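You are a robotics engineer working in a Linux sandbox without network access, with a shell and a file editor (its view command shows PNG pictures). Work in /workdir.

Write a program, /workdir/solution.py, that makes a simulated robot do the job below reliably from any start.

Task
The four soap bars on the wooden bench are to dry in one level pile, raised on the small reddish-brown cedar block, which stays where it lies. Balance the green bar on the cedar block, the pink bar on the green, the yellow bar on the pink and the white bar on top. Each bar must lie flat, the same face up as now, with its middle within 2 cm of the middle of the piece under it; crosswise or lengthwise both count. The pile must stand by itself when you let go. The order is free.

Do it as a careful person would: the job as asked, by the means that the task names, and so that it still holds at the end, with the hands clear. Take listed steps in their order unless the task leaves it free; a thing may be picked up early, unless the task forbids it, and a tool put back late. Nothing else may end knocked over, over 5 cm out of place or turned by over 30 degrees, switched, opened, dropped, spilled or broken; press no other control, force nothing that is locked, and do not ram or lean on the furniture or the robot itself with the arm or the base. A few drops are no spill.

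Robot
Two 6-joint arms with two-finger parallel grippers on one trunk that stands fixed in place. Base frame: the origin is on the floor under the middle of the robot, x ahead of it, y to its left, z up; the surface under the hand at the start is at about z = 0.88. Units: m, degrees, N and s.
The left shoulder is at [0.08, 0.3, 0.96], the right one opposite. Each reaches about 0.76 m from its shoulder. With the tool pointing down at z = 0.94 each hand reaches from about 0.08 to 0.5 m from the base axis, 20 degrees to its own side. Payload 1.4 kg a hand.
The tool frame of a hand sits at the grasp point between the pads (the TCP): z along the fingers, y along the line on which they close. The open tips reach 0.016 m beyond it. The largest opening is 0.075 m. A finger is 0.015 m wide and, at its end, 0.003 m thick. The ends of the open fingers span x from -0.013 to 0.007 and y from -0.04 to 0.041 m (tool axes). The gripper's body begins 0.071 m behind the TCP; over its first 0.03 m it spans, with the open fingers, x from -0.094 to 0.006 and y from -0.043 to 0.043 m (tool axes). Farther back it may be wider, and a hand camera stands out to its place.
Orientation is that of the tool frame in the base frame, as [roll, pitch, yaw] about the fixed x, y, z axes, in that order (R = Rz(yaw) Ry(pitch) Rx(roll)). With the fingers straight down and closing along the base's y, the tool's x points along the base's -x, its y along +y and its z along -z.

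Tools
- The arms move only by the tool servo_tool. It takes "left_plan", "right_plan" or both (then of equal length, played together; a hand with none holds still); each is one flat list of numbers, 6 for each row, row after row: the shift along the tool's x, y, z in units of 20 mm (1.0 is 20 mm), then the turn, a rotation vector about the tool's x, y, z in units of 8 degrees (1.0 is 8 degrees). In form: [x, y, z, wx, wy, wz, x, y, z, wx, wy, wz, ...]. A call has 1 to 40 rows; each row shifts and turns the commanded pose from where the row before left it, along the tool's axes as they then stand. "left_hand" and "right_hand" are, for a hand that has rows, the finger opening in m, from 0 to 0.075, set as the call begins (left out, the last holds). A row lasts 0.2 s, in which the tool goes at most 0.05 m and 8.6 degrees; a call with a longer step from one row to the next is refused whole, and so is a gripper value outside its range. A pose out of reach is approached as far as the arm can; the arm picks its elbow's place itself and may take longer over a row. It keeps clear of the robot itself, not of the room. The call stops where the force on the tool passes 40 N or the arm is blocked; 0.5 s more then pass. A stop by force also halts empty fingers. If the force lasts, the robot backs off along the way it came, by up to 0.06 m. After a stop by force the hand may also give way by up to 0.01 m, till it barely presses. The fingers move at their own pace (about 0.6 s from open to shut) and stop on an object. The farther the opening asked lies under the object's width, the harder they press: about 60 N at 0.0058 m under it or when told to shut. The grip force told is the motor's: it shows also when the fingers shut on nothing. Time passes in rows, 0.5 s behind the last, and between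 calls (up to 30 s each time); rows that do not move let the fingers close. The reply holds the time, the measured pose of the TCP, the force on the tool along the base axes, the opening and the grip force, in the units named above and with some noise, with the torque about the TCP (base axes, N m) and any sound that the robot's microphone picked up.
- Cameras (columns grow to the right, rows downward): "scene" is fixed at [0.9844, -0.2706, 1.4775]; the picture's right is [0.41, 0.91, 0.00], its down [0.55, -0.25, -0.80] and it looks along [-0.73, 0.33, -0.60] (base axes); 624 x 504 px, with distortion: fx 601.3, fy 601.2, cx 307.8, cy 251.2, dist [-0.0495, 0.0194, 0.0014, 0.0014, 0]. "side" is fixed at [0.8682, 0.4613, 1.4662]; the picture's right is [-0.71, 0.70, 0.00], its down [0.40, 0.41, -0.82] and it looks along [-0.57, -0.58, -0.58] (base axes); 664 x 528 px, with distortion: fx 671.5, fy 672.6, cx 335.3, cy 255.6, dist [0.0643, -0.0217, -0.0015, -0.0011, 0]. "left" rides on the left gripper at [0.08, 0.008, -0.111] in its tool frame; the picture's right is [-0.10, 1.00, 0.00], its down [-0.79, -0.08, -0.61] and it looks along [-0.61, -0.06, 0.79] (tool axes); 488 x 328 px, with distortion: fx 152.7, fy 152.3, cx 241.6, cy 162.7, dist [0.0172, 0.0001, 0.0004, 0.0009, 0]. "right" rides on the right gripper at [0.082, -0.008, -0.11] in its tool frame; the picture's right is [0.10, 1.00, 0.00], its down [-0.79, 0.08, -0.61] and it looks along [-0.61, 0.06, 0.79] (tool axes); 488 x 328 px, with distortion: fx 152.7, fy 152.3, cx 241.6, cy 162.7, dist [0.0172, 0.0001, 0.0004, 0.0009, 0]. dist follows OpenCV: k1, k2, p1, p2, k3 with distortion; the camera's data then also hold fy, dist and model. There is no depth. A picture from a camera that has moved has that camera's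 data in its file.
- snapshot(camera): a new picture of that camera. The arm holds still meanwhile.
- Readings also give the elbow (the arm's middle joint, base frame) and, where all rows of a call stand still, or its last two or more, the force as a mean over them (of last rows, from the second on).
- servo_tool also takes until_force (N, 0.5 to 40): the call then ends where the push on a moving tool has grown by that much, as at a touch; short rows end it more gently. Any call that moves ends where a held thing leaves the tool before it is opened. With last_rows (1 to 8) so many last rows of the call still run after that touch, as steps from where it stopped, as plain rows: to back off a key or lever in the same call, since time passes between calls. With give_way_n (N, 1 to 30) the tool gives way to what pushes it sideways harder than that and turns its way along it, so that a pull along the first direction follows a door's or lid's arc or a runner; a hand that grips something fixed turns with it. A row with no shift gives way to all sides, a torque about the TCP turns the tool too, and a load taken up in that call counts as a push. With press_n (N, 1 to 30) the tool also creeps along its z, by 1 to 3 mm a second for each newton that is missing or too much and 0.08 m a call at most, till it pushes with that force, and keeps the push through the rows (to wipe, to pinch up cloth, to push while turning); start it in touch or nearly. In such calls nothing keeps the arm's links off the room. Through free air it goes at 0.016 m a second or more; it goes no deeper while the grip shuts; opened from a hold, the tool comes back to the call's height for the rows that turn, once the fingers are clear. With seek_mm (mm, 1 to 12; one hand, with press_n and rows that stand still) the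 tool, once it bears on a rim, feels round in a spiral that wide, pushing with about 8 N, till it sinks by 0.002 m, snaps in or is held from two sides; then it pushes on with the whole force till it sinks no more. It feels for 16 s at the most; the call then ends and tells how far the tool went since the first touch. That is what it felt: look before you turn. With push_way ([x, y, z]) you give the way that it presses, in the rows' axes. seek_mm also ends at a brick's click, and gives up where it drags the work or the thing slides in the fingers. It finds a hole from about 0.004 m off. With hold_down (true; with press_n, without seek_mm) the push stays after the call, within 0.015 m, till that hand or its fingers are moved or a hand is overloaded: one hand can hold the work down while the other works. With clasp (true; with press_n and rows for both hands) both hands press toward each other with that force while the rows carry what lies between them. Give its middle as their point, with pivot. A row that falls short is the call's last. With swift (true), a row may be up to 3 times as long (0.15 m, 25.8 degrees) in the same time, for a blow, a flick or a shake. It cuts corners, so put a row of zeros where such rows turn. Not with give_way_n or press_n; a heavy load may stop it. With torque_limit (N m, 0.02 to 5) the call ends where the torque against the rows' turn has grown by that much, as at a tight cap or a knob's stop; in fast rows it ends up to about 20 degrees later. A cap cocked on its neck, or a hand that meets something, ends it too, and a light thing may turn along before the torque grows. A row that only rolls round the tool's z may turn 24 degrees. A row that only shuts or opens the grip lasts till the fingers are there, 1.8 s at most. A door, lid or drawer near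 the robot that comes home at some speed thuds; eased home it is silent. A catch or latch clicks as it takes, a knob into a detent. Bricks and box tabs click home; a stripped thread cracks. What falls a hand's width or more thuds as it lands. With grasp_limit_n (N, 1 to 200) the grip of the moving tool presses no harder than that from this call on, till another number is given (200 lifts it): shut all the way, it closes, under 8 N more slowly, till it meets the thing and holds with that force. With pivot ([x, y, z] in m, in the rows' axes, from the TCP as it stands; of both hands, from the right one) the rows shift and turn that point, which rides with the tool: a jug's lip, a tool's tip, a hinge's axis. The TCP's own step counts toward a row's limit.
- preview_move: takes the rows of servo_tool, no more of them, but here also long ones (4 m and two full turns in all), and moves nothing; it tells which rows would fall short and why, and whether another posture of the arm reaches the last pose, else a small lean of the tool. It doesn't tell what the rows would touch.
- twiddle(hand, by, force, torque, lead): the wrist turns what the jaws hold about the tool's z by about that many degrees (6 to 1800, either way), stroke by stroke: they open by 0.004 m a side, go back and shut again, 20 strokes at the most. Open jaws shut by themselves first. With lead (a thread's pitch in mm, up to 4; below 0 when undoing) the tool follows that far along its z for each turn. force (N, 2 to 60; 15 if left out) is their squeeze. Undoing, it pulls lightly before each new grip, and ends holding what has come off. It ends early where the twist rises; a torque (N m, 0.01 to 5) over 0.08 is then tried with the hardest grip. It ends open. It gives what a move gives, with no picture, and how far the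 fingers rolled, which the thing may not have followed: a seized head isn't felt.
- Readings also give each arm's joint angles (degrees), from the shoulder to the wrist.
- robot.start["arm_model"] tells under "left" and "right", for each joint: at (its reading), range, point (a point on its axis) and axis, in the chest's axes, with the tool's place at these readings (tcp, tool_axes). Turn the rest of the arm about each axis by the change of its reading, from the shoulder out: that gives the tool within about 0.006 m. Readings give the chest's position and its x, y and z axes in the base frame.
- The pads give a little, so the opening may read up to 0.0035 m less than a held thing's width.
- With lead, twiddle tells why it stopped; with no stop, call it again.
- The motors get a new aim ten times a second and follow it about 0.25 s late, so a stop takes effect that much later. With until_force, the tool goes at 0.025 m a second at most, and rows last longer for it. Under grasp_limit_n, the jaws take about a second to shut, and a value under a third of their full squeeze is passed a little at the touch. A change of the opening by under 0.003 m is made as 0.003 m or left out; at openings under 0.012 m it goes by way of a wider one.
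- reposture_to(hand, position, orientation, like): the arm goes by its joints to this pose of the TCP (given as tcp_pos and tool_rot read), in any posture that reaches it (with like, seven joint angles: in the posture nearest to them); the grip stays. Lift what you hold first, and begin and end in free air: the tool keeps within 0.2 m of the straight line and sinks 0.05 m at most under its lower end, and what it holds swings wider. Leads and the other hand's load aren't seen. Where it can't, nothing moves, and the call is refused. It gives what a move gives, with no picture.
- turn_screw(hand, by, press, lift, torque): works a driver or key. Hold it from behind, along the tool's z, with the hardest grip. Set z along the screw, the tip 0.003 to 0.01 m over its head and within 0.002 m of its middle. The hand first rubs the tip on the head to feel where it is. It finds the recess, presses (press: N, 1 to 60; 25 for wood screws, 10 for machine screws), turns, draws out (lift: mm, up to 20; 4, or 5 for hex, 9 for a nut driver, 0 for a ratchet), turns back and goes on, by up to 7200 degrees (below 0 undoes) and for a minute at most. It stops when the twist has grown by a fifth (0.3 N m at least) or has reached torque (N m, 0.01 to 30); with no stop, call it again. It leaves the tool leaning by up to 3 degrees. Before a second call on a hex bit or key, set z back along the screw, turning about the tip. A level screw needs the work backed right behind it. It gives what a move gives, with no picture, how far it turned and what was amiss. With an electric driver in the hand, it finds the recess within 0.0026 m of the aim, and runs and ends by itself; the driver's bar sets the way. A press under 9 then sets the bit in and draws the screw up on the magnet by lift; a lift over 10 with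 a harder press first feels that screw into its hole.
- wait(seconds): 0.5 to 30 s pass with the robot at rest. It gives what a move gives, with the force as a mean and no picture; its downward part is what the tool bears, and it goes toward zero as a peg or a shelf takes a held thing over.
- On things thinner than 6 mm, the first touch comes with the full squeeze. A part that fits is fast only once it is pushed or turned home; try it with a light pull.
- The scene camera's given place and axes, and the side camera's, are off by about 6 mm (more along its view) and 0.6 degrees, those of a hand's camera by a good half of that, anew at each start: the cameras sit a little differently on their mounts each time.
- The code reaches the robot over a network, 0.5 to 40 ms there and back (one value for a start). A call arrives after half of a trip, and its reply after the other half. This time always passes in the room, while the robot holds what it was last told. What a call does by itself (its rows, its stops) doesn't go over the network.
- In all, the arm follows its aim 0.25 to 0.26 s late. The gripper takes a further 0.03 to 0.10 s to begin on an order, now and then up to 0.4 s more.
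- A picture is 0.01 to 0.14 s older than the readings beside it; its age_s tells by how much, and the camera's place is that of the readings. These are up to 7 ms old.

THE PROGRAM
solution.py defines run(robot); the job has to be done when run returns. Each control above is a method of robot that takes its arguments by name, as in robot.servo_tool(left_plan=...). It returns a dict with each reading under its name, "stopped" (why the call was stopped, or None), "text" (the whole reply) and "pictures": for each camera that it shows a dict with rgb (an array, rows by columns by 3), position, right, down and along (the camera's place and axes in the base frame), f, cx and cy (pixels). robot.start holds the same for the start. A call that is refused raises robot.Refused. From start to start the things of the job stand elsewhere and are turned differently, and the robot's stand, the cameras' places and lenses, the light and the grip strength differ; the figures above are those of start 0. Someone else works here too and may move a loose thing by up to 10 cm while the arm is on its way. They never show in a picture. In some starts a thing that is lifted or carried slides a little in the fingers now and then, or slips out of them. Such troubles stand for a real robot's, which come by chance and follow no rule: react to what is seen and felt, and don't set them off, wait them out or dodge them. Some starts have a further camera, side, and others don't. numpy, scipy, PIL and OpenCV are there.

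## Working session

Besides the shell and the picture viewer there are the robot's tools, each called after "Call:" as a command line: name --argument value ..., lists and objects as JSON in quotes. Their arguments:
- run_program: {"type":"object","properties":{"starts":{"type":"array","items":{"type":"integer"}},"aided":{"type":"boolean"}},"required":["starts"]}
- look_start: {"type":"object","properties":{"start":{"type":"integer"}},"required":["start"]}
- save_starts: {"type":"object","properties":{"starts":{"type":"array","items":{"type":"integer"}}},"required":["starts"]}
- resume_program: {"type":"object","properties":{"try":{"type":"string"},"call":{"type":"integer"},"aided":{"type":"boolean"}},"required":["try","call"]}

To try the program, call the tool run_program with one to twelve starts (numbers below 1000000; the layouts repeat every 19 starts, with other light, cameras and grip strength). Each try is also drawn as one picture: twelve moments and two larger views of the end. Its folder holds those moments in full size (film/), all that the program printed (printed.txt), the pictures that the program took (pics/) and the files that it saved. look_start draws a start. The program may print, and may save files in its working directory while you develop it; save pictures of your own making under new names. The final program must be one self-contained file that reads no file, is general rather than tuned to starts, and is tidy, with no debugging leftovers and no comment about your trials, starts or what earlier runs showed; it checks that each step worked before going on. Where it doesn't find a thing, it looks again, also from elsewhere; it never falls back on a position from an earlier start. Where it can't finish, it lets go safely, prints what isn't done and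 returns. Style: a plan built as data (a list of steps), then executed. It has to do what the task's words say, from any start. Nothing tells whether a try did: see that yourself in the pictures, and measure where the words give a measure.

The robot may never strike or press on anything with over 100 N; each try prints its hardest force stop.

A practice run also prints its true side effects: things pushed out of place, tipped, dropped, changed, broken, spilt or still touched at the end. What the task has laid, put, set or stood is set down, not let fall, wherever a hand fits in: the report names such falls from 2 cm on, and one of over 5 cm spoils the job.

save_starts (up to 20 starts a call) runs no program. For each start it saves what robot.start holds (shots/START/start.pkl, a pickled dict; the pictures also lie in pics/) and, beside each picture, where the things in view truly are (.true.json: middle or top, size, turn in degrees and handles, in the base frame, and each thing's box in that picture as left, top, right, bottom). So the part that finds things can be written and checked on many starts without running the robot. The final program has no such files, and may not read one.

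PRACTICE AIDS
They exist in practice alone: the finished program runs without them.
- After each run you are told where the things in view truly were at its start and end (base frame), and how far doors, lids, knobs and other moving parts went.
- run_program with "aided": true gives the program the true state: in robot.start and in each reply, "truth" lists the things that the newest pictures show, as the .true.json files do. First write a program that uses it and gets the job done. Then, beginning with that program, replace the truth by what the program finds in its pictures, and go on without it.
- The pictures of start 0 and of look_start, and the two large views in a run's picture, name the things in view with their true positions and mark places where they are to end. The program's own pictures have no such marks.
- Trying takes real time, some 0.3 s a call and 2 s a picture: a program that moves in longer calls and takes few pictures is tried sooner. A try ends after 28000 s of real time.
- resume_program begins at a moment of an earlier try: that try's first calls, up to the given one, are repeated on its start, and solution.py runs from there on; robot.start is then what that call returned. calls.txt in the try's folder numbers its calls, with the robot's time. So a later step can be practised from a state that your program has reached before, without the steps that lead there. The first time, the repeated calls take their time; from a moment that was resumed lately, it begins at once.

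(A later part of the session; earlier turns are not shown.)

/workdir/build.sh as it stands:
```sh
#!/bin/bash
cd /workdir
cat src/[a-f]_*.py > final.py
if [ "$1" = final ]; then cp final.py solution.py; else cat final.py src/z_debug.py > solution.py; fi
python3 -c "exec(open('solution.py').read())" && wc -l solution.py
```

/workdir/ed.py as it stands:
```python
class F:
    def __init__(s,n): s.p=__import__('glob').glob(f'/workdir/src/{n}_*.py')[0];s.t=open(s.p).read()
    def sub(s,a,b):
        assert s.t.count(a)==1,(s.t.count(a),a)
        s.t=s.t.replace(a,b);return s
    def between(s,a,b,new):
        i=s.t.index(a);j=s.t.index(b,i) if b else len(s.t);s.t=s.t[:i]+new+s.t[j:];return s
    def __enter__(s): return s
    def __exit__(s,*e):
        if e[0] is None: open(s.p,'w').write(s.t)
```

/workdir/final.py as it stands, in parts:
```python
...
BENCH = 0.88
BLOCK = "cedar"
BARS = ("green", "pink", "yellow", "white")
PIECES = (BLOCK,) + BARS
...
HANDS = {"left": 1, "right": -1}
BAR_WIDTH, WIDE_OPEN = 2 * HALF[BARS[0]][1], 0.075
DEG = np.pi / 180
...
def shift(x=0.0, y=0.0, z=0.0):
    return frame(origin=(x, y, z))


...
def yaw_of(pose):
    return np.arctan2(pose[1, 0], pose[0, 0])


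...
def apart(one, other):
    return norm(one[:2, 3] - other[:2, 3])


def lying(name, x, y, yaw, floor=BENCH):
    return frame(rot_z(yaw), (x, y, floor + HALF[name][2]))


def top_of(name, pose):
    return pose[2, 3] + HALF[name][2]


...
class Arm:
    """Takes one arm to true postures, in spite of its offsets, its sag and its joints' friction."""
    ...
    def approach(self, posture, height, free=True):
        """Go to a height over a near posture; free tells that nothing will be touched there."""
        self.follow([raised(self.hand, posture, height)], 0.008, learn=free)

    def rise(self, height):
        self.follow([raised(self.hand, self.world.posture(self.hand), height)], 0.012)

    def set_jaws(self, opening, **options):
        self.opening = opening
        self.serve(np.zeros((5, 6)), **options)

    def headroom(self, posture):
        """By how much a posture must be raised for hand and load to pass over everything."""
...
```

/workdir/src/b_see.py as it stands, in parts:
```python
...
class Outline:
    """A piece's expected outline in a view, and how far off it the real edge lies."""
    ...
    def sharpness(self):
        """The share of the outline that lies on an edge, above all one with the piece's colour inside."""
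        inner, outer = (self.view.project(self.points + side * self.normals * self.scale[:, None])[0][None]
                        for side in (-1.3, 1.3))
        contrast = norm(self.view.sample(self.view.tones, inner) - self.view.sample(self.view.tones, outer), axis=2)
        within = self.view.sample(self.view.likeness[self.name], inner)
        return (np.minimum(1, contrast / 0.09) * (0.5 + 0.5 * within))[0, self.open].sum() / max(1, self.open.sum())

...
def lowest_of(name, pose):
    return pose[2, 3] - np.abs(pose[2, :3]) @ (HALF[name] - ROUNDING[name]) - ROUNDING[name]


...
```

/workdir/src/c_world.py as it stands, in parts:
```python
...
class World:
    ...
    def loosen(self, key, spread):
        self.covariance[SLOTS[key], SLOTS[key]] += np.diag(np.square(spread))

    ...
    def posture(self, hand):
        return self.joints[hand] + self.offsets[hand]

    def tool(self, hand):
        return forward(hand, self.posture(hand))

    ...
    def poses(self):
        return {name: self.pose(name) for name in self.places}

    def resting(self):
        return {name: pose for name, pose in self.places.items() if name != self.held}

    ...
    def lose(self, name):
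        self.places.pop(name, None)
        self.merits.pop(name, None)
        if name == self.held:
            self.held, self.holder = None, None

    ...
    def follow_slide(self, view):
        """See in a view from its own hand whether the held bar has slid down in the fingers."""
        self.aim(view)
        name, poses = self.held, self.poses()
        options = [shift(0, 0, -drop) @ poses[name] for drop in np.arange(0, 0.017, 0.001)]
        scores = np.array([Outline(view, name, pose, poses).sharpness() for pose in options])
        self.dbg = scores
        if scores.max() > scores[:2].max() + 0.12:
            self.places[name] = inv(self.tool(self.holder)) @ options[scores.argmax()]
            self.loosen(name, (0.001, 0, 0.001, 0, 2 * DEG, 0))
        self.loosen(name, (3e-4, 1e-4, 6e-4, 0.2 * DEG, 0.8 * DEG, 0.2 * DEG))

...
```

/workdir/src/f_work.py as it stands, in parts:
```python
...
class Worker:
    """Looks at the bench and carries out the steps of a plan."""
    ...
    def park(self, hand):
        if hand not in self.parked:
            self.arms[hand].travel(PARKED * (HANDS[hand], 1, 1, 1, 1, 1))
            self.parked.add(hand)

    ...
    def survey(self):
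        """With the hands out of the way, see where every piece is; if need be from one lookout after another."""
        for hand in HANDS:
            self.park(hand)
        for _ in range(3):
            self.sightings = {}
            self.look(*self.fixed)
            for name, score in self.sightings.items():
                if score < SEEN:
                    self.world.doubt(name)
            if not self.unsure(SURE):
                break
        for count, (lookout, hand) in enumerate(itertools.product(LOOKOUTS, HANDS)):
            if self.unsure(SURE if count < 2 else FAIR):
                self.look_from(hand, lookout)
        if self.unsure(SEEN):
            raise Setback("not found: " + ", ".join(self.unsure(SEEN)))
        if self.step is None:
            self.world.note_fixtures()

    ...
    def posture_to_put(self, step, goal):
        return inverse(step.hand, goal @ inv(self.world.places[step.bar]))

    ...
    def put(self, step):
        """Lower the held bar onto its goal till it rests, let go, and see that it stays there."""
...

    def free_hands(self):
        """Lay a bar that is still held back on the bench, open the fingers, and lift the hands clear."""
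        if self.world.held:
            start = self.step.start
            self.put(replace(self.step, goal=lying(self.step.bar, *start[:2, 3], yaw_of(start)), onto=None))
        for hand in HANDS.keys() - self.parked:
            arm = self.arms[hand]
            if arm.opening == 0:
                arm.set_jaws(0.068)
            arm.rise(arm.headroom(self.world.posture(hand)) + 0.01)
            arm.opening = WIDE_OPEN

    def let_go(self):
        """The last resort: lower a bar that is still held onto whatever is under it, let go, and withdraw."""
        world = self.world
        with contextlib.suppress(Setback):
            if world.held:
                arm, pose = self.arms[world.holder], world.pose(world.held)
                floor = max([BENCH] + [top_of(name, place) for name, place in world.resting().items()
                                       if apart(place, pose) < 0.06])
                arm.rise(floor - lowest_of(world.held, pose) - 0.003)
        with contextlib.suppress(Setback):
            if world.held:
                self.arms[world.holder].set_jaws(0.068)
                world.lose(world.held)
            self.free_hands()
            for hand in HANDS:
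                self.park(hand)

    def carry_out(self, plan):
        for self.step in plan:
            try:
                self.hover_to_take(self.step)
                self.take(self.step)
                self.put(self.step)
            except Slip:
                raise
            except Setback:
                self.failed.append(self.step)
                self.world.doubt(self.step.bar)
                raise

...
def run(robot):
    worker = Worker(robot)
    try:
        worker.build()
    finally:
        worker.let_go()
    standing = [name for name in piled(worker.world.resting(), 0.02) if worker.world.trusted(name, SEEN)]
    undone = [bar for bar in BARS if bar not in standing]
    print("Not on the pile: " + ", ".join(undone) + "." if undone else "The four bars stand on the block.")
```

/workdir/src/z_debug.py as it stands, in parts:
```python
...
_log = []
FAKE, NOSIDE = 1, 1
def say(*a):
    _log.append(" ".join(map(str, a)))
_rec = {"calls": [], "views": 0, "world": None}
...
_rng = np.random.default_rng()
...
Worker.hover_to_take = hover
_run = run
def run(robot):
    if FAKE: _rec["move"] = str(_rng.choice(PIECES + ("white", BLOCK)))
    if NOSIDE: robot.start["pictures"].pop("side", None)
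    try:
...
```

```bash
cd /workdir && python3 - <<'E'
from ed import F
with F('c') as c:
    c.between('        options = [shift(0, 0, -drop)','        self.loosen(name, (3e-4','''        drops = np.arange(0, 0.017, 0.001)
        drop = max(drops, key=lambda drop: Outline(view, name, shift(z=-drop) @ poses[name], poses).sharpness() - 15 * drop)
        if drop > 0.0015:
            self.places[name] = inv(self.tool(self.holder)) @ shift(z=-drop) @ poses[name]
            self.loosen(name, (0.001, 0, 0.001, 0, 2 * DEG, 0))
''')
with F('f') as f:
    f.between('    def free_hands(self):','    def carry_out(','''    def unload(self):
        """Lay the held bar back on the bench; failing that, lower it onto whatever is under it and let go."""
        world, step = self.world, self.step
        with contextlib.suppress(Setback):
            self.put(replace(step, goal=lying(step.bar, *step.start[:2, 3], yaw_of(step.start)), onto=None))
        if world.held:
            arm, pose = self.arms[step.hand], world.pose(step.bar)
            floor = max([BENCH] + [top_of(name, place) for name, place in world.resting().items()
                                   if apart(place, pose) < 0.05])
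            with contextlib.suppress(Setback):
                arm.rise(floor - lowest_of(step.bar, pose) - 0.003)
            world.lose(step.bar)

    def free_hands(self):
        """Put down what is held, open the fingers, lift the hands clear and park them."""
        if self.world.held:
            self.unload()
        for hand in HANDS.keys() - self.parked:
            arm = self.arms[hand]
            if arm.opening == 0:
                arm.set_jaws(0.068)
            arm.rise(arm.headroom(self.world.posture(hand)) + 0.01)
            arm.opening = WIDE_OPEN
            self.park(hand)

''')
    f.sub('''        """With the hands out of the way, see where every piece is; if need be from one lookout after another."""
        for hand in HANDS:
            self.park(hand)
''','''        """See where every piece is: with the fixed cameras, and if need be from one lookout after another."""
''')
    f.sub('''        worker.let_go()
''','''        with contextlib.suppress(Setback):
            worker.free_hands()
''')
with F('z') as z:
    z.sub('''_run = run
def run(robot):
    if FAKE: _rec["move"] = str(_rng.choice(PIECES + ("white", BLOCK)))
''','''_follow2 = Arm.follow
def follow2(self, path, pace, learn=True):
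    if self.world.held and _rec.get("drop") == self.world.held and len(path) > 3:
        _rec.pop("drop"); k = max(1, len(path) - int(_rng.integers(0, 6))); _follow2(self, path[:k], pace, learn)
        say("FAKE DROP"); print("fake drop", self.world.held, self.world.pose(self.world.held)[:3, 3] * 1e3)
        self.set_jaws(0.075); self.set_jaws(0.0)
    _follow2(self, path, pace, learn)
Arm.follow = follow2
_hput = Worker.hover_to_put
def hput(self, step):
    goal = _hput(self, step)
    if step.onto and _rec.get("off") == step.bar:
        _rec.pop("off"); a = _rng.uniform(0, 7); d = _rng.uniform(.012, .022); print("fake offset", step.bar, round(d * 1e3)); say("FAKE OFFSET")
        goal = shift(d * np.cos(a), d * np.sin(a)) @ goal
        self.arms[step.hand].approach(self.posture_to_put(step, goal), 0.01)
    return goal
Worker.hover_to_put = hput
_run = run
def run(robot):
    if "move" in FAKE: _rec["move"] = str(_rng.choice(PIECES + ("white", BLOCK)))
    if "drop" in FAKE: _rec["drop"] = str(_rng.choice(BARS))
    if "off" in FAKE: _rec["off"] = str(_rng.choice(BARS))
''')
    z.sub('FAKE, NOSIDE = 1, 1','FAKE, NOSIDE = "drop", 0')
E
./build.sh
```

```text
1604 solution.py
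```

Call:
run_program --starts '[26,16,12,23,24,37,33]'

```text
start 26: the program ran to its end; ended at 212 s after 153 calls; force stops 0; side effects: none; picture: runs/013_start26/film.png
truly, at the start (base frame, m): soap bar middle [0.626, -0.142, 0.893], turned -180.0 degrees; cedar block middle [0.446, -0.057, 0.888], turned -156.0 degrees; soap bar middle [0.496, 0.248, 0.893], turned 90.0 degrees; soap bar middle [0.46, -0.235, 0.893], turned -180.0 degrees; soap bar middle [0.591, 0.098, 0.893], turned 90.0 degrees; folded glasses middle [0.707, 0.28, 0.901], turned -80.0 degrees; denim pocket middle [0.714, -0.417, 0.881], its own corners [[0.787, -0.496, 0.881], [0.791, -0.349, 0.881], [0.644, -0.341, 0.883], [0.64, -0.488, 0.881]], 100% lying open; rechargeable battery middle [0.737, 0.404, 0.901], turned -90.0 degrees; bobbin winder power switch middle [0.689, 0.525, 0.897], turned to -0.0 degrees (shut 0.0, open 50.0); rechargeable battery middle [0.737, 0.42, 0.901], turned -90.0 degrees
truly, at the end (base frame, m): soap bar middle [0.448, -0.058, 0.909], turned -156.0 degrees; cedar block middle [0.446, -0.057, 0.888], turned -156.0 degrees; soap bar middle [0.447, -0.058, 0.935], turned 114.0 degrees; soap bar middle [0.452, -0.061, 0.961], turned -156.0 degrees; soap bar middle [0.448, -0.061, 0.987], turned 114.0 degrees
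truly, parts that move: bobbin winder power switch turns from 0 (shut) to 50 (open) degrees: -0 at the start, -0 to -0 on the way, -0 at the end; battery tester test button slides from 0 (shut) to 3 (open) mm: -0 at the start, -0 to -0 on the way, -0 at the end; eyelet press lever turns from 0 (shut) to 28 (open) degrees: -0 at the start, -0 to -0 on the way, -0 at the end; bobbin winder spindle turns from 0 (shut) to 360 (open) degrees: -0 at the start, -0 to -0 on the way, -0 at the end
fake drop yellow [443.5 -57.3 981.7]
Setback: the yellow bar has slipped out.
The four bars stand on the block.

start 16: the program ran to its end; ended at 241 s after 179 calls; force stops 0; side effects: soap tipped; picture: runs/013_start16/film.png
truly, at the start (base frame, m): soap bar middle [0.564, -0.097, 0.893], turned -180.0 degrees; cedar block middle [0.602, 0.029, 0.888], turned -85.0 degrees; soap bar middle [0.512, 0.088, 0.893], turned 90.0 degrees; soap bar middle [0.371, -0.175, 0.893], turned -180.0 degrees; soap bar middle [0.401, 0.245, 0.893], turned 90.0 degrees; folded glasses middle [0.657, 0.28, 0.901], turned -80.0 degrees; denim pocket middle [0.664, -0.417, 0.881], its own corners [[0.737, -0.496, 0.881], [0.741, -0.349, 0.881], [0.594, -0.341, 0.883], [0.59, -0.488, 0.881]], 100% lying open; rechargeable battery middle [0.687, 0.404, 0.901], turned -90.0 degrees; rechargeable battery middle [0.687, 0.42, 0.901], turned -90.0 degrees; bobbin winder power switch middle [0.639, 0.525, 0.897], turned to -0.0 degrees (shut 0.0, open 50.0); laundry card middle [0.657, -0.075, 0.88], turned -90.0 degrees; leather tab middle [0.717, -0.2, 0.882], turned -85.0 degrees; bobbin winder middle [0.687, 0.471, 0.922], turned -90.0 degrees; thread spool middle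 [0.699, 0.455, 0.942], turned 90.0 degrees; iron-on patch middle [0.652, -0.57, 0.881], turned -82.0 degrees; battery drawer middle [0.715, -0.245, 0.723], slid to 0.0 (shut 0.0, open 0.52)
truly, at the end (base frame, m): soap bar middle [0.606, 0.032, 0.909], turned -179.0 degrees; cedar block middle [0.602, 0.03, 0.888], turned -86.0 degrees; soap bar middle [0.609, 0.037, 0.935], turned 176.0 degrees; soap bar middle [0.607, 0.033, 0.961], turned 177.0 degrees; soap bar middle [0.605, 0.032, 0.987], turned 177.0 degrees; bobbin winder power switch middle [0.639, 0.525, 0.897], turned to -0.0 degrees (shut 0.0, open 50.0)
truly, parts that move: bobbin winder power switch turns from 0 (shut) to 50 (open) degrees: -0 at the start, -0 to -0 on the way, -0 at the end; battery drawer slides from 0 (shut) to 520 (open) mm: 0 at the start, 0 to 0 on the way, 0 at the end; battery tester test button slides from 0 (shut) to 3 (open) mm: -0 at the start, -0 to -0 on the way, -0 at the end; button drawer slides from 0 (shut) to 520 (open) mm: 0 at the start, 0 to 0 on the way, 0 at the end; eyelet press lever turns from 0 (shut) to 28 (open) degrees: -0 at the start, -0 to -0 on the way, -0 at the end; ultrasonic cleaner start button slides from 0 (shut) to 3 (open) mm: -0 at the start, -0 to -0 on the way, -0 at the end
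fake drop yellow [595.6   8.  979.4]
Setback: the yellow bar has slipped out.
The four bars stand on the block.

start 12: the program ran to its end; ended at 286 s after 208 calls; force stops 0; side effects: soap tipped; picture: runs/013_start12/film.png
truly, at the start (base frame, m): soap bar middle [0.494, -0.209, 0.893], turned -180.0 degrees; cedar block middle [0.568, -0.007, 0.888], turned 124.0 degrees; soap bar middle [0.591, 0.116, 0.893], turned 90.0 degrees; soap bar middle [0.401, -0.007, 0.893], turned -180.0 degrees; soap bar middle [0.472, 0.147, 0.893], turned 90.0 degrees; folded glasses middle [0.657, 0.28, 0.901], turned -80.0 degrees; denim pocket middle [0.664, -0.417, 0.881], its own corners [[0.737, -0.496, 0.881], [0.741, -0.349, 0.881], [0.594, -0.341, 0.883], [0.59, -0.488, 0.881]], 100% lying open; rechargeable battery middle [0.687, 0.404, 0.901], turned -90.0 degrees; rechargeable battery middle [0.687, 0.42, 0.901], turned -90.0 degrees; bobbin winder power switch middle [0.639, 0.525, 0.897], turned to -0.0 degrees (shut 0.0, open 50.0); laundry card middle [0.657, -0.075, 0.88], turned -90.0 degrees; leather tab middle [0.717, -0.2, 0.882], turned -85.0 degrees; bobbin winder middle [0.687, 0.471, 0.922], turned -90.0 degrees; thread spool middle [0.699, 0.455, 0.942], turned 90.0 degrees; iron-on patch middle [0.652, -0.57, 0.881], turned -82.0 degrees; bobbin winder spindle middle [0.692, 0.52, 0.924], turned to -0.0 degrees (shut 0.0, open 360.0)
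truly, at the end (base frame, m): soap bar middle [0.567, -0.007, 0.909], turned -146.0 degrees; cedar block middle [0.568, -0.007, 0.888], turned 124.0 degrees; soap bar middle [0.567, -0.008, 0.935], turned 124.0 degrees; soap bar middle [0.568, -0.007, 0.961], turned -146.0 degrees; soap bar middle [0.569, -0.008, 0.987], turned 124.0 degrees; bobbin winder power switch middle [0.639, 0.525, 0.897], turned to -0.0 degrees (shut 0.0, open 50.0); denim pocket middle [0.664, -0.417, 0.881], its own corners [[0.737, -0.496, 0.881], [0.741, -0.349, 0.881], [0.594, -0.341, 0.883], [0.59, -0.488, 0.881]], 100% lying open; iron-on patch middle [0.652, -0.57, 0.881], turned -82.0 degrees; folded glasses middle [0.657, 0.28, 0.901], turned -80.0 degrees
truly, parts that move: bobbin winder power switch turns from 0 (shut) to 50 (open) degrees: -0 at the start, -0 to -0 on the way, -0 at the end; bobbin winder spindle turns from 0 (shut) to 360 (open) degrees: -0 at the start, -0 to -0 on the way, -0 at the end; battery tester test button slides from 0 (shut) to 3 (open) mm: -0 at the start, -0 to -0 on the way, -0 at the end; ultrasonic cleaner start button slides from 0 (shut) to 3 (open) mm: -0 at the start, -0 to -0 on the way, -0 at the end; eyelet press lever turns from 0 (shut) to 28 (open) degrees: -0 at the start, -0 to -0 on the way, -0 at the end; battery drawer slides from 0 (shut) to 520 (open) mm: 0 at the start, 0 to 0 on the way, 0 at the end; button drawer slides from 0 (shut) to 520 (open) mm: 0 at the start, 0 to 0 on the way, 0 at the end
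fake drop yellow [493.    2.1 977.8]
Setback: the yellow bar has slipped out.
The four bars stand on the block.

start 23: the program ran to its end; ended at 248 s after 183 calls; force stops 0; side effects: none; picture: runs/013_start23/film.png
truly, at the start (base frame, m): soap bar middle [0.582, -0.171, 0.893], turned -180.0 degrees; cedar block middle [0.557, -0.001, 0.888], turned -61.0 degrees; soap bar middle [0.431, 0.165, 0.893], turned 90.0 degrees; soap bar middle [0.422, -0.169, 0.893], turned -180.0 degrees; soap bar middle [0.366, 0.099, 0.893], turned 90.0 degrees; folded glasses middle [0.657, 0.28, 0.901], turned -80.0 degrees; denim pocket middle [0.664, -0.417, 0.881], its own corners [[0.737, -0.496, 0.881], [0.741, -0.349, 0.881], [0.594, -0.341, 0.883], [0.59, -0.488, 0.881]], 100% lying open; rechargeable battery middle [0.687, 0.404, 0.901], turned -90.0 degrees; rechargeable battery middle [0.687, 0.42, 0.901], turned -90.0 degrees; bobbin winder power switch middle [0.639, 0.525, 0.897], turned to -0.0 degrees (shut 0.0, open 50.0); laundry card middle [0.657, -0.075, 0.88], turned -90.0 degrees; leather tab middle [0.717, -0.2, 0.882], turned -85.0 degrees; bobbin winder middle [0.687, 0.471, 0.922], turned -90.0 degrees; thread spool middle [0.699, 0.455, 0.942], turned 90.0 degrees; iron-on patch middle [0.652, -0.57, 0.881], turned -82.0 degrees; bobbin winder spindle middle [0.692, 0.52, 0.924], turned to -0.0 degrees (shut 0.0, open 360.0)
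truly, at the end (base frame, m): soap bar middle [0.555, 0.001, 0.909], turned -151.0 degrees; cedar block middle [0.557, -0.001, 0.888], turned -61.0 degrees; soap bar middle [0.558, 0.0, 0.935], turned 118.0 degrees; soap bar middle [0.557, -0.001, 0.961], turned -152.0 degrees; soap bar middle [0.56, 0.0, 0.987], turned 29.0 degrees; bobbin winder power switch middle [0.639, 0.525, 0.897], turned to -0.0 degrees (shut 0.0, open 50.0); denim pocket middle [0.664, -0.417, 0.881], its own corners [[0.737, -0.496, 0.881], [0.741, -0.349, 0.881], [0.594, -0.341, 0.883], [0.59, -0.488, 0.881]], 100% lying open; iron-on patch middle [0.652, -0.57, 0.881], turned -82.0 degrees
truly, parts that move: bobbin winder power switch turns from 0 (shut) to 50 (open) degrees: -0 at the start, -0 to -0 on the way, -0 at the end; bobbin winder spindle turns from 0 (shut) to 360 (open) degrees: -0 at the start, -0 to -0 on the way, -0 at the end; battery tester test button slides from 0 (shut) to 3 (open) mm: -0 at the start, -0 to -0 on the way, -0 at the end; eyelet press lever turns from 0 (shut) to 28 (open) degrees: -0 at the start, -0 to -0 on the way, -0 at the end; label printer print button slides from 0 (shut) to 3 (open) mm: -0 at the start, -0 to -0 on the way, -0 at the end; ultrasonic cleaner start button slides from 0 (shut) to 3 (open) mm: -0 at the start, -0 to -0 on the way, -0 at the end
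fake drop white [ 496.6   42.4 1006.5]
Setback: the white bar has slipped out.
The four bars stand on the block.

start 24: the program ran to its end; ended at 218 s after 151 calls; force stops 0; side effects: soap tipped; picture: runs/013_start24/film.png
truly, at the start (base frame, m): soap bar middle [0.42, -0.145, 0.893], turned -180.0 degrees; cedar block middle [0.527, -0.023, 0.888], turned -62.0 degrees; soap bar middle [0.481, 0.3, 0.893], turned 90.0 degrees; soap bar middle [0.466, 0.065, 0.893], turned -180.0 degrees; soap bar middle [0.495, 0.193, 0.893], turned 90.0 degrees; folded glasses middle [0.657, 0.33, 0.901], turned -80.0 degrees; denim pocket middle [0.664, -0.367, 0.881], its own corners [[0.737, -0.446, 0.881], [0.741, -0.299, 0.881], [0.594, -0.291, 0.883], [0.59, -0.438, 0.881]], 100% lying open; iron-on patch middle [0.652, -0.52, 0.881], turned -82.0 degrees; rechargeable battery middle [0.687, 0.454, 0.901], turned -90.0 degrees; rechargeable battery middle [0.687, 0.47, 0.901], turned -90.0 degrees; battery tester test button middle [0.669, 0.09, 0.903], slid to -0.0 (shut 0.0, open 0.003); battery tester middle [0.687, 0.11, 0.896], turned -90.0 degrees; bobbin winder power switch middle [0.639, 0.575, 0.897], turned to -0.0 degrees (shut 0.0, open 50.0); leather tab middle [0.717, -0.15, 0.882], turned -85.0 degrees; laundry card middle [0.657, -0.025, 0.88], turned -90.0 degrees; thread spool middle [0.699, 0.505, 0.942], turned 90.0 degrees
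truly, at the end (base frame, m): soap bar middle [0.528, -0.027, 0.909], turned -151.0 degrees; cedar block middle [0.526, -0.024, 0.888], turned -62.0 degrees; soap bar middle [0.528, -0.028, 0.935], turned -58.0 degrees; soap bar middle [0.527, -0.026, 0.961], turned -148.0 degrees; soap bar middle [0.528, -0.026, 0.987], turned 123.0 degrees; iron-on patch middle [0.652, -0.52, 0.881], turned -82.0 degrees; bobbin winder power switch middle [0.639, 0.575, 0.897], turned to -0.0 degrees (shut 0.0, open 50.0); folded glasses middle [0.657, 0.33, 0.901], turned -80.0 degrees; denim pocket middle [0.664, -0.367, 0.881], its own corners [[0.737, -0.446, 0.881], [0.741, -0.299, 0.881], [0.594, -0.291, 0.883], [0.59, -0.438, 0.881]], 100% lying open
truly, parts that move: battery tester test button slides from 0 (shut) to 3 (open) mm: -0 at the start, -0 to -0 on the way, -0 at the end; bobbin winder power switch turns from 0 (shut) to 50 (open) degrees: -0 at the start, -0 to -0 on the way, -0 at the end
fake drop yellow [495.1  16.3 986.3]
Setback: the yellow bar has slipped out.
The four bars stand on the block.

start 37: the program ran to its end; ended at 219 s after 175 calls; force stops 0; side effects: soap tipped; picture: runs/013_start37/film.png
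truly, at the start (base frame, m): soap bar middle [0.5, -0.137, 0.893], turned -180.0 degrees; cedar block middle [0.471, 0.035, 0.888], turned 54.0 degrees; soap bar middle [0.572, 0.09, 0.893], turned 90.0 degrees; soap bar middle [0.359, -0.064, 0.893], turned -180.0 degrees; soap bar middle [0.382, 0.276, 0.893], turned 90.0 degrees; folded glasses middle [0.657, 0.33, 0.901], turned -80.0 degrees; denim pocket middle [0.664, -0.367, 0.881], its own corners [[0.737, -0.446, 0.881], [0.741, -0.299, 0.881], [0.594, -0.291, 0.883], [0.59, -0.438, 0.881]], 100% lying open; iron-on patch middle [0.652, -0.52, 0.881], turned -82.0 degrees; rechargeable battery middle [0.687, 0.454, 0.901], turned -90.0 degrees; rechargeable battery middle [0.687, 0.47, 0.901], turned -90.0 degrees; battery tester test button middle [0.669, 0.09, 0.903], slid to -0.0 (shut 0.0, open 0.003); battery tester middle [0.687, 0.11, 0.896], turned -90.0 degrees; bobbin winder power switch middle [0.639, 0.575, 0.897], turned to -0.0 degrees (shut 0.0, open 50.0); leather tab middle [0.717, -0.15, 0.882], turned -85.0 degrees; thread spool middle [0.699, 0.505, 0.942], turned 90.0 degrees; bobbin winder middle [0.687, 0.521, 0.922], turned -90.0 degrees
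truly, at the end (base frame, m): soap bar middle [0.472, 0.035, 0.909], turned -127.0 degrees; cedar block middle [0.471, 0.035, 0.888], turned 54.0 degrees; soap bar middle [0.472, 0.033, 0.935], turned 143.0 degrees; soap bar middle [0.474, 0.034, 0.961], turned 143.0 degrees; soap bar middle [0.474, 0.036, 0.987], turned 144.0 degrees; bobbin winder power switch middle [0.639, 0.575, 0.897], turned to -0.0 degrees (shut 0.0, open 50.0); folded glasses middle [0.657, 0.33, 0.901], turned -80.0 degrees; iron-on patch middle [0.652, -0.52, 0.881], turned -82.0 degrees; denim pocket middle [0.664, -0.367, 0.881], its own corners [[0.737, -0.446, 0.881], [0.741, -0.299, 0.881], [0.594, -0.291, 0.883], [0.59, -0.438, 0.881]], 100% lying open
truly, parts that move: battery tester test button slides from 0 (shut) to 3 (open) mm: -0 at the start, -0 to -0 on the way, -0 at the end; bobbin winder power switch turns from 0 (shut) to 50 (open) degrees: -0 at the start, -0 to -0 on the way, -0 at the end; eyelet press lever turns from 0 (shut) to 28 (open) degrees: -0 at the start, -0 to -0 on the way, -0 at the end; ultrasonic cleaner start button slides from 0 (shut) to 3 (open) mm: -0 at the start, -0 to -0 on the way, -0 at the end; battery drawer slides from 0 (shut) to 520 (open) mm: 0 at the start, 0 to 0 on the way, 0 at the end; bobbin winder spindle turns from 0 (shut) to 360 (open) degrees: -0 at the start, -0 to -0 on the way, -0 at the end
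Setback: the green bar has slipped out.
fake drop yellow [419.5  -9.3 981.4]
Setback: the yellow bar has slipped out.
The four bars stand on the block.

start 33: the program ran to its end; ended at 2074 s after 803 calls; force stops 0; side effects: soap tipped; soap was dropped, not set down; picture: runs/013_start33/film.png
truly, at the start (base frame, m): soap bar middle [0.6, -0.16, 0.893], turned -180.0 degrees; cedar block middle [0.554, -0.03, 0.888], turned 168.0 degrees; soap bar middle [0.474, 0.151, 0.893], turned 90.0 degrees; soap bar middle [0.479, -0.211, 0.893], turned -180.0 degrees; soap bar middle [0.444, 0.019, 0.893], turned 90.0 degrees; folded glasses middle [0.657, 0.28, 0.901], turned -80.0 degrees; denim pocket middle [0.664, -0.417, 0.881], its own corners [[0.737, -0.496, 0.881], [0.741, -0.349, 0.881], [0.594, -0.341, 0.883], [0.59, -0.488, 0.881]], 100% lying open; rechargeable battery middle [0.687, 0.404, 0.901], turned -90.0 degrees; rechargeable battery middle [0.687, 0.42, 0.901], turned -90.0 degrees; bobbin winder power switch middle [0.639, 0.525, 0.897], turned to -0.0 degrees (shut 0.0, open 50.0); laundry card middle [0.657, -0.075, 0.88], turned -90.0 degrees; leather tab middle [0.717, -0.2, 0.882], turned -85.0 degrees; bobbin winder middle [0.687, 0.471, 0.922], turned -90.0 degrees; thread spool middle [0.699, 0.455, 0.942], turned 90.0 degrees; iron-on patch middle [0.652, -0.57, 0.881], turned -82.0 degrees; bobbin winder spindle middle [0.692, 0.52, 0.924], turned to -0.0 degrees (shut 0.0, open 360.0)
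truly, at the end (base frame, m): soap bar middle [0.554, -0.03, 0.909], turned 169.0 degrees; cedar block middle [0.554, -0.03, 0.888], turned 168.0 degrees; soap bar middle [0.553, -0.031, 0.935], turned 169.0 degrees; soap bar middle [0.614, -0.118, 0.907], turned 167.0 degrees; soap bar middle [0.444, 0.019, 0.893], turned 90.0 degrees; bobbin winder power switch middle [0.639, 0.525, 0.897], turned to -0.0 degrees (shut 0.0, open 50.0); denim pocket middle [0.664, -0.417, 0.881], its own corners [[0.737, -0.496, 0.881], [0.741, -0.349, 0.881], [0.594, -0.341, 0.883], [0.59, -0.488, 0.881]], 100% lying open; iron-on patch middle [0.652, -0.57, 0.881], turned -82.0 degrees
truly, parts that move: bobbin winder power switch turns from 0 (shut) to 50 (open) degrees: -0 at the start, -0 to -0 on the way, -0 at the end; bobbin winder spindle turns from 0 (shut) to 360 (open) degrees: -0 at the start, -0 to -0 on the way, -0 at the end; battery tester test button slides from 0 (shut) to 3 (open) mm: -0 at the start, -0 to -0 on the way, -0 at the end; eyelet press lever turns from 0 (shut) to 28 (open) degrees: -0 at the start, -0 to -0 on the way, -0 at the end; label printer print button slides from 0 (shut) to 3 (open) mm: -0 at the start, -0 to -0 on the way, -0 at the end; ultrasonic cleaner start button slides from 0 (shut) to 3 (open) mm: -0 at the start, -0 to -0 on the way, -0 at the end; patch press heat dial turns from 0 (shut) to 180 (open) degrees: 0 at the start, 0 to 0 on the way, 0 at the end
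fake drop yellow [548.2 -68.8 975.9]
Setback: the yellow bar has slipped out.
Setback: not found: yellow.
Setback: not found: yellow.
Setback: not found: yellow.
Setback: not found: yellow.
Setback: not found: yellow.
Setback: not found: yellow.
Setback: not found: yellow.
Setback: not found: yellow.
Setback: not found: yellow.
Setback: not found: yellow.
Setback: not found: yellow.
Setback: not found: yellow.
Setback: not found: yellow.
Setback: not found: yellow.
Setback: not found: yellow.
Setback: not found: yellow.
Setback: not found: yellow.
Setback: not found: yellow.
Setback: the yellow bar is not to be seen under the hand.
Not on the pile: yellow, white.
```

```bash
cd /workdir; ls; cat build.sh; wc -l src/*; cat src/f_work.py
```

```text
arm.py
build.sh
c2.py
c3.py
c4.py
c5.py
c6.py
c7.py
cal.py
col.py
crop.py
ed.py
final.py
joints.py
kin.py
lk.py
m.png
m1.png
m2.png
mont.py
ov.py
ov0.png
ov12.png
ov18.png
ov6.png
pics
reach.py
reach2.py
rp.py
runs
sh.py
shots
sol_v1.py
sol_v2.py
solution.py
src
src_v2
start0
t_det.py
t_plan.py
t_rp.py
t_seat.py
t_sl.py
tips.py
tips2.py
vis.py
z.png
z.py
#!/bin/bash
cd /workdir
cat src/[a-f]_*.py > final.py
if [ "$1" = final ]; then cp final.py solution.py; else cat final.py src/z_debug.py > solution.py; fi
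python3 -c "exec(open('solution.py').read())" && wc -l solution.py
  213 src/a_geom.py
  331 src/b_see.py
  290 src/c_world.py
  241 src/d_plan.py
  133 src/e_arm.py
  258 src/f_work.py
  138 src/z_debug.py
 1604 total


# ---------------------------------------------------------------- the job

GRIP_FORCE = 30
PARKED = np.array([40, -15, 112, 66, 0, 0]) * DEG
# Places to look from: x, y toward the hand's own side, and the hand's yaw and tilt.
LOOKOUTS = ((0.42, 0.14, -25, 15), (0.36, 0.28, 0, 10), (0.50, 0.05, -20, 30), (0.36, 0.05, -50, 10),
            (0.52, 0.28, 0, 30))
MOST_PLANS, MOST_FAILURES = 20, 8


class Worker:
    """Looks at the bench and carries out the steps of a plan."""

    def __init__(self, robot):
        self.robot, self.world = robot, World(robot.start)
        self.arms = {hand: Arm(robot, self.world, hand) for hand in HANDS}
        self.fixed = [camera for camera in FIXED_CAMERAS if camera in robot.start["pictures"]]
        self.parked = set()
        self.step = None  # the step that was begun last
        self.failed = []  # the steps that went wrong other than by a slip
        self.sightings = {}  # the best merit of each piece since the hand last set out

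    def look(self, *cameras):
        for camera in cameras:
            view = View(camera, self.robot.snapshot(camera=camera)["pictures"][camera])
            for name, score in self.world.see(view).items():
                self.sightings[name] = max(score, self.sightings.get(name, 0))

    def park(self, hand):
        if hand not in self.parked:
            self.arms[hand].travel(PARKED * (HANDS[hand], 1, 1, 1, 1, 1))
            self.parked.add(hand)

    def use(self, hand):
        """The arm of that hand, with the other one out of its way."""
        for other in HANDS.keys() - {hand}:
            self.park(other)
        self.parked.discard(hand)
        return self.arms[hand]

    def look_from(self, hand, lookout):
        x, y, yaw, tilt = lookout
        arm, side = self.use(hand), HANDS[hand]
        arm.travel(arm.posture_for(frame(pointing(side * yaw * DEG, tilt * DEG), (x, side * y, BENCH + 0.14))))
        self.look(hand)

    def get_ready(self):
        """Lift the hands over the bench, and get to know the cameras, the arms and the pieces."""
        for camera in self.fixed:
            self.world.see(View(camera, self.robot.start["pictures"][camera]))
        for hand, arm in self.arms.items():
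            arm.follow([arm.posture_for(shift(-0.02, 0, 0.1) @ self.world.tool(hand))], 0.025)
            self.park(hand)
        self.look(*self.fixed)
        for hand in HANDS:
            self.look_from(hand, LOOKOUTS[0])

    def unsure(self, level):
        return [name for name in PIECES if not self.world.trusted(name, level)]

    def survey(self):
        """See where every piece is: with the fixed cameras, and if need be from one lookout after another."""
        for _ in range(3):
            self.sightings = {}
            self.look(*self.fixed)
            for name, score in self.sightings.items():
                if score < SEEN:
                    self.world.doubt(name)
            if not self.unsure(SURE):
                break
        for count, (lookout, hand) in enumerate(itertools.product(LOOKOUTS, HANDS)):
            if self.unsure(SURE if count < 2 else FAIR):
                self.look_from(hand, lookout)
        if self.unsure(SEEN):
            raise Setback("not found: " + ", ".join(self.unsure(SEEN)))
        if self.step is None:
            self.world.note_fixtures()

    def grasp_posture(self, step):
        """The posture for a step's grip, if that still suits the bar as it now lies."""
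        pose = self.world.pose(step.bar)
        if pose[:3, 0] @ step.start[:3, 0] < 0:
            pose = pose @ frame(rot_z(np.pi))
        poses = {**self.world.poses(), step.bar: pose}
        if (apart(pose, step.start) > 0.025 or pose[:3, 0] @ step.start[:3, 0] < np.cos(20 * DEG)
                or Planner(self.world, LEAST).pick_cost(step.bar, step.hand, step.grip, poses) == np.inf):
            raise Setback(f"the {step.bar} bar does not lie as planned")
        return inverse(step.hand, pose @ step.grip.on_bar)

    def hover_to_take(self, step):
        """Bring the open hand over a bar, and line it up by sight."""
        arm = self.use(step.hand)
        arm.opening = step.grip.opening
        arm.travel(raised(step.hand, self.grasp_posture(step), 0.055))
        self.world.loosen(step.bar, (0.002, 0.002, 0, 0, 0, 2 * DEG))
        self.sightings = {}
        self.look(step.hand, *self.fixed)
        for height in (0.034, 0.030, 0.027, 0.027):
            arm.approach(self.grasp_posture(step), height)
            self.look(step.hand)
            if self.sightings.get(step.bar, 0) > SEEN and arm.aside(self.grasp_posture(step)) < 0.003:
                return
        if self.sightings.get(step.bar, 0) <= SEEN:
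            raise Setback(f"the {step.bar} bar is not to be seen under the hand")
        if arm.aside(self.grasp_posture(step)) > 0.005:
            raise Setback(f"the hand did not get over the {step.bar} bar")

    def take(self, step):
        """Lower the fingers round a bar, shut them on it and lift it."""
        arm, world = self.arms[step.hand], self.world
        arm.approach(self.grasp_posture(step), 0.001, free=False)
        for last in (False, False, True):
            self.look(step.hand)
            posture = self.grasp_posture(step)
            height = arm.above(posture)
            if last or height > 0.013 or -0.003 < height < 0.0025 and arm.aside(posture) < 0.004:
                break
            arm.learn(np.zeros(6), arm.way)
            arm.approach(posture, 0, free=False)
        if height > 0.006 or arm.aside(posture) > 0.007:
            raise Setback(f"the fingers did not get round the {step.bar} bar")
        arm.set_jaws(0.0, grasp_limit_n=GRIP_FORCE)
        if abs(world.widths[step.hand] - BAR_WIDTH) > 0.006:
            raise Setback(f"the fingers did not shut on the {step.bar} bar")
        world.attach(step.bar, step.hand, step.grip.lean != 0)
        self.look(step.hand)
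        arm.rise(0.042)
        self.look(step.hand)

    def goal_for(self, step, goal):
        """The goal brought up to date; another one if the bar's place in the fingers rules it out."""
        poses, hold = self.world.poses(), (step.bar, step.hand, self.world.places[step.bar], step.grip.opening)
        below = list(PIECES[:PIECES.index(step.bar)]) if step.onto else []
        if step.onto:
            if piled(self.world.resting(), 0.015) != below:
                raise Setback("the pile is not as it was")
            goal = pile_goal(step.bar, poses, yaw_of(goal))
        for option in (goal, goal @ frame(rot_z(np.pi))):
            if Planner(self.world, LEAST).place_cost(*hold, option, poses, below) < np.inf:
                return option
        planner = Planner(self.world, TIGHT if step.onto and len(self.failed) < 2 else ASKEW)
        goal = (planner.best_on_pile(*hold, poses)[1] if step.onto
                else planner.best_on_bench(*hold, poses, planner.free_spots(step.bar, poses)))
        if goal is None:
            raise Setback(f"the {step.bar} bar cannot be set down as it is held")
        return goal

    def posture_to_put(self, step, goal):
        return inverse(step.hand, goal @ inv(self.world.places[step.bar]))

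    def hover_to_put(self, step):
        """Carry the held bar over its goal, line it up by sight, and tell that goal."""
        arm, goal = self.arms[step.hand], self.goal_for(step, step.goal)
        arm.travel(raised(step.hand, self.posture_to_put(step, goal), 0.025))
        self.sightings = {}
        self.look(step.hand, *self.fixed)
        for height in (0.014, 0.010, 0.007, 0.007, 0.007, None):
            goal = self.goal_for(step, goal)
            posture = self.posture_to_put(step, goal)
            if height is None or arm.aside(posture) < 0.002 and arm.above(posture) < 0.018:
                break
            if arm.aside(posture) > 0.02:
                arm.travel(raised(step.hand, posture, 0.025))
            else:
                arm.approach(posture, height)
            self.look(step.hand)
        if self.sightings.get(step.onto, 1) < 0.2:
            raise Setback(f"the {step.onto} piece is not to be seen under the {step.bar} bar")
        if arm.aside(posture) > 0.006:
            raise Setback(f"the {step.bar} bar did not get over its place")
        return goal

    def put(self, step):
        """Lower the held bar onto its goal till it rests, let go, and see that it stays there."""
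        arm, world, goal = self.arms[step.hand], self.world, self.hover_to_put(step)
        height = arm.above(self.posture_to_put(step, goal))
        for depth in (0.002, 0.004, 0.006):
            arm.approach(self.posture_to_put(step, goal), -depth, free=False)
            self.look(step.hand)
            before, height = height, arm.above(self.posture_to_put(step, goal))
            if height < 0.001 or height > before - 0.001:
                break
        if height > 0.006:
            raise Setback(f"the {step.bar} bar did not get down to its place")
        arm.set_jaws(step.grip.opening)
        world.detach(lowest_of(step.bar, goal))
        arm.rise(0.05)
        self.sightings = {}
        self.look(step.hand, *self.fixed)
        if self.sightings.get(step.bar, 1) < 0.2 or norm(world.pose(step.bar)[:3, 3] - goal[:3, 3]) > CENTRED:
            raise Setback(f"the {step.bar} bar has not stayed where it was laid")

    def unload(self):
        """Lay the held bar back on the bench; failing that, lower it onto whatever is under it and let go."""
        world, step = self.world, self.step
        with contextlib.suppress(Setback):
            self.put(replace(step, goal=lying(step.bar, *step.start[:2, 3], yaw_of(step.start)), onto=None))
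        if world.held:
            arm, pose = self.arms[step.hand], world.pose(step.bar)
            floor = max([BENCH] + [top_of(name, place) for name, place in world.resting().items()
                                   if apart(place, pose) < 0.05])
            with contextlib.suppress(Setback):
                arm.rise(floor - lowest_of(step.bar, pose) - 0.003)
            world.lose(step.bar)

    def free_hands(self):
        """Put down what is held, open the fingers, lift the hands clear and park them."""
        if self.world.held:
            self.unload()
        for hand in HANDS.keys() - self.parked:
            arm = self.arms[hand]
            if arm.opening == 0:
                arm.set_jaws(0.068)
            arm.rise(arm.headroom(self.world.posture(hand)) + 0.01)
            arm.opening = WIDE_OPEN
            self.park(hand)

    def carry_out(self, plan):
        for self.step in plan:
            try:
                self.hover_to_take(self.step)
                self.take(self.step)
                self.put(self.step)
            except Slip:
                raise
            except Setback:
                self.failed.append(self.step)
                self.world.doubt(self.step.bar)
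                raise

    def build(self):
        """Plan and work, and plan anew after each setback, till the pile stands or nothing more can be done."""
        with contextlib.suppress(Setback):
            self.get_ready()
        for _ in range(MOST_PLANS):
            try:
                self.free_hands()
                self.survey()
                plan = make_plan(self.world, self.failed)
                if not plan or len(self.failed) >= MOST_FAILURES:
                    return
                self.carry_out(plan)
            except Setback as setback:
                print(f"Setback: {setback}.")


def run(robot):
    worker = Worker(robot)
    try:
        worker.build()
    finally:
        with contextlib.suppress(Setback):
            worker.free_hands()
    standing = [name for name in piled(worker.world.resting(), 0.02) if worker.world.trusted(name, SEEN)]
    undone = [bar for bar in BARS if bar not in standing]
    print("Not on the pile: " + ", ".join(undone) + "." if undone else "The four bars stand on the block.")
```

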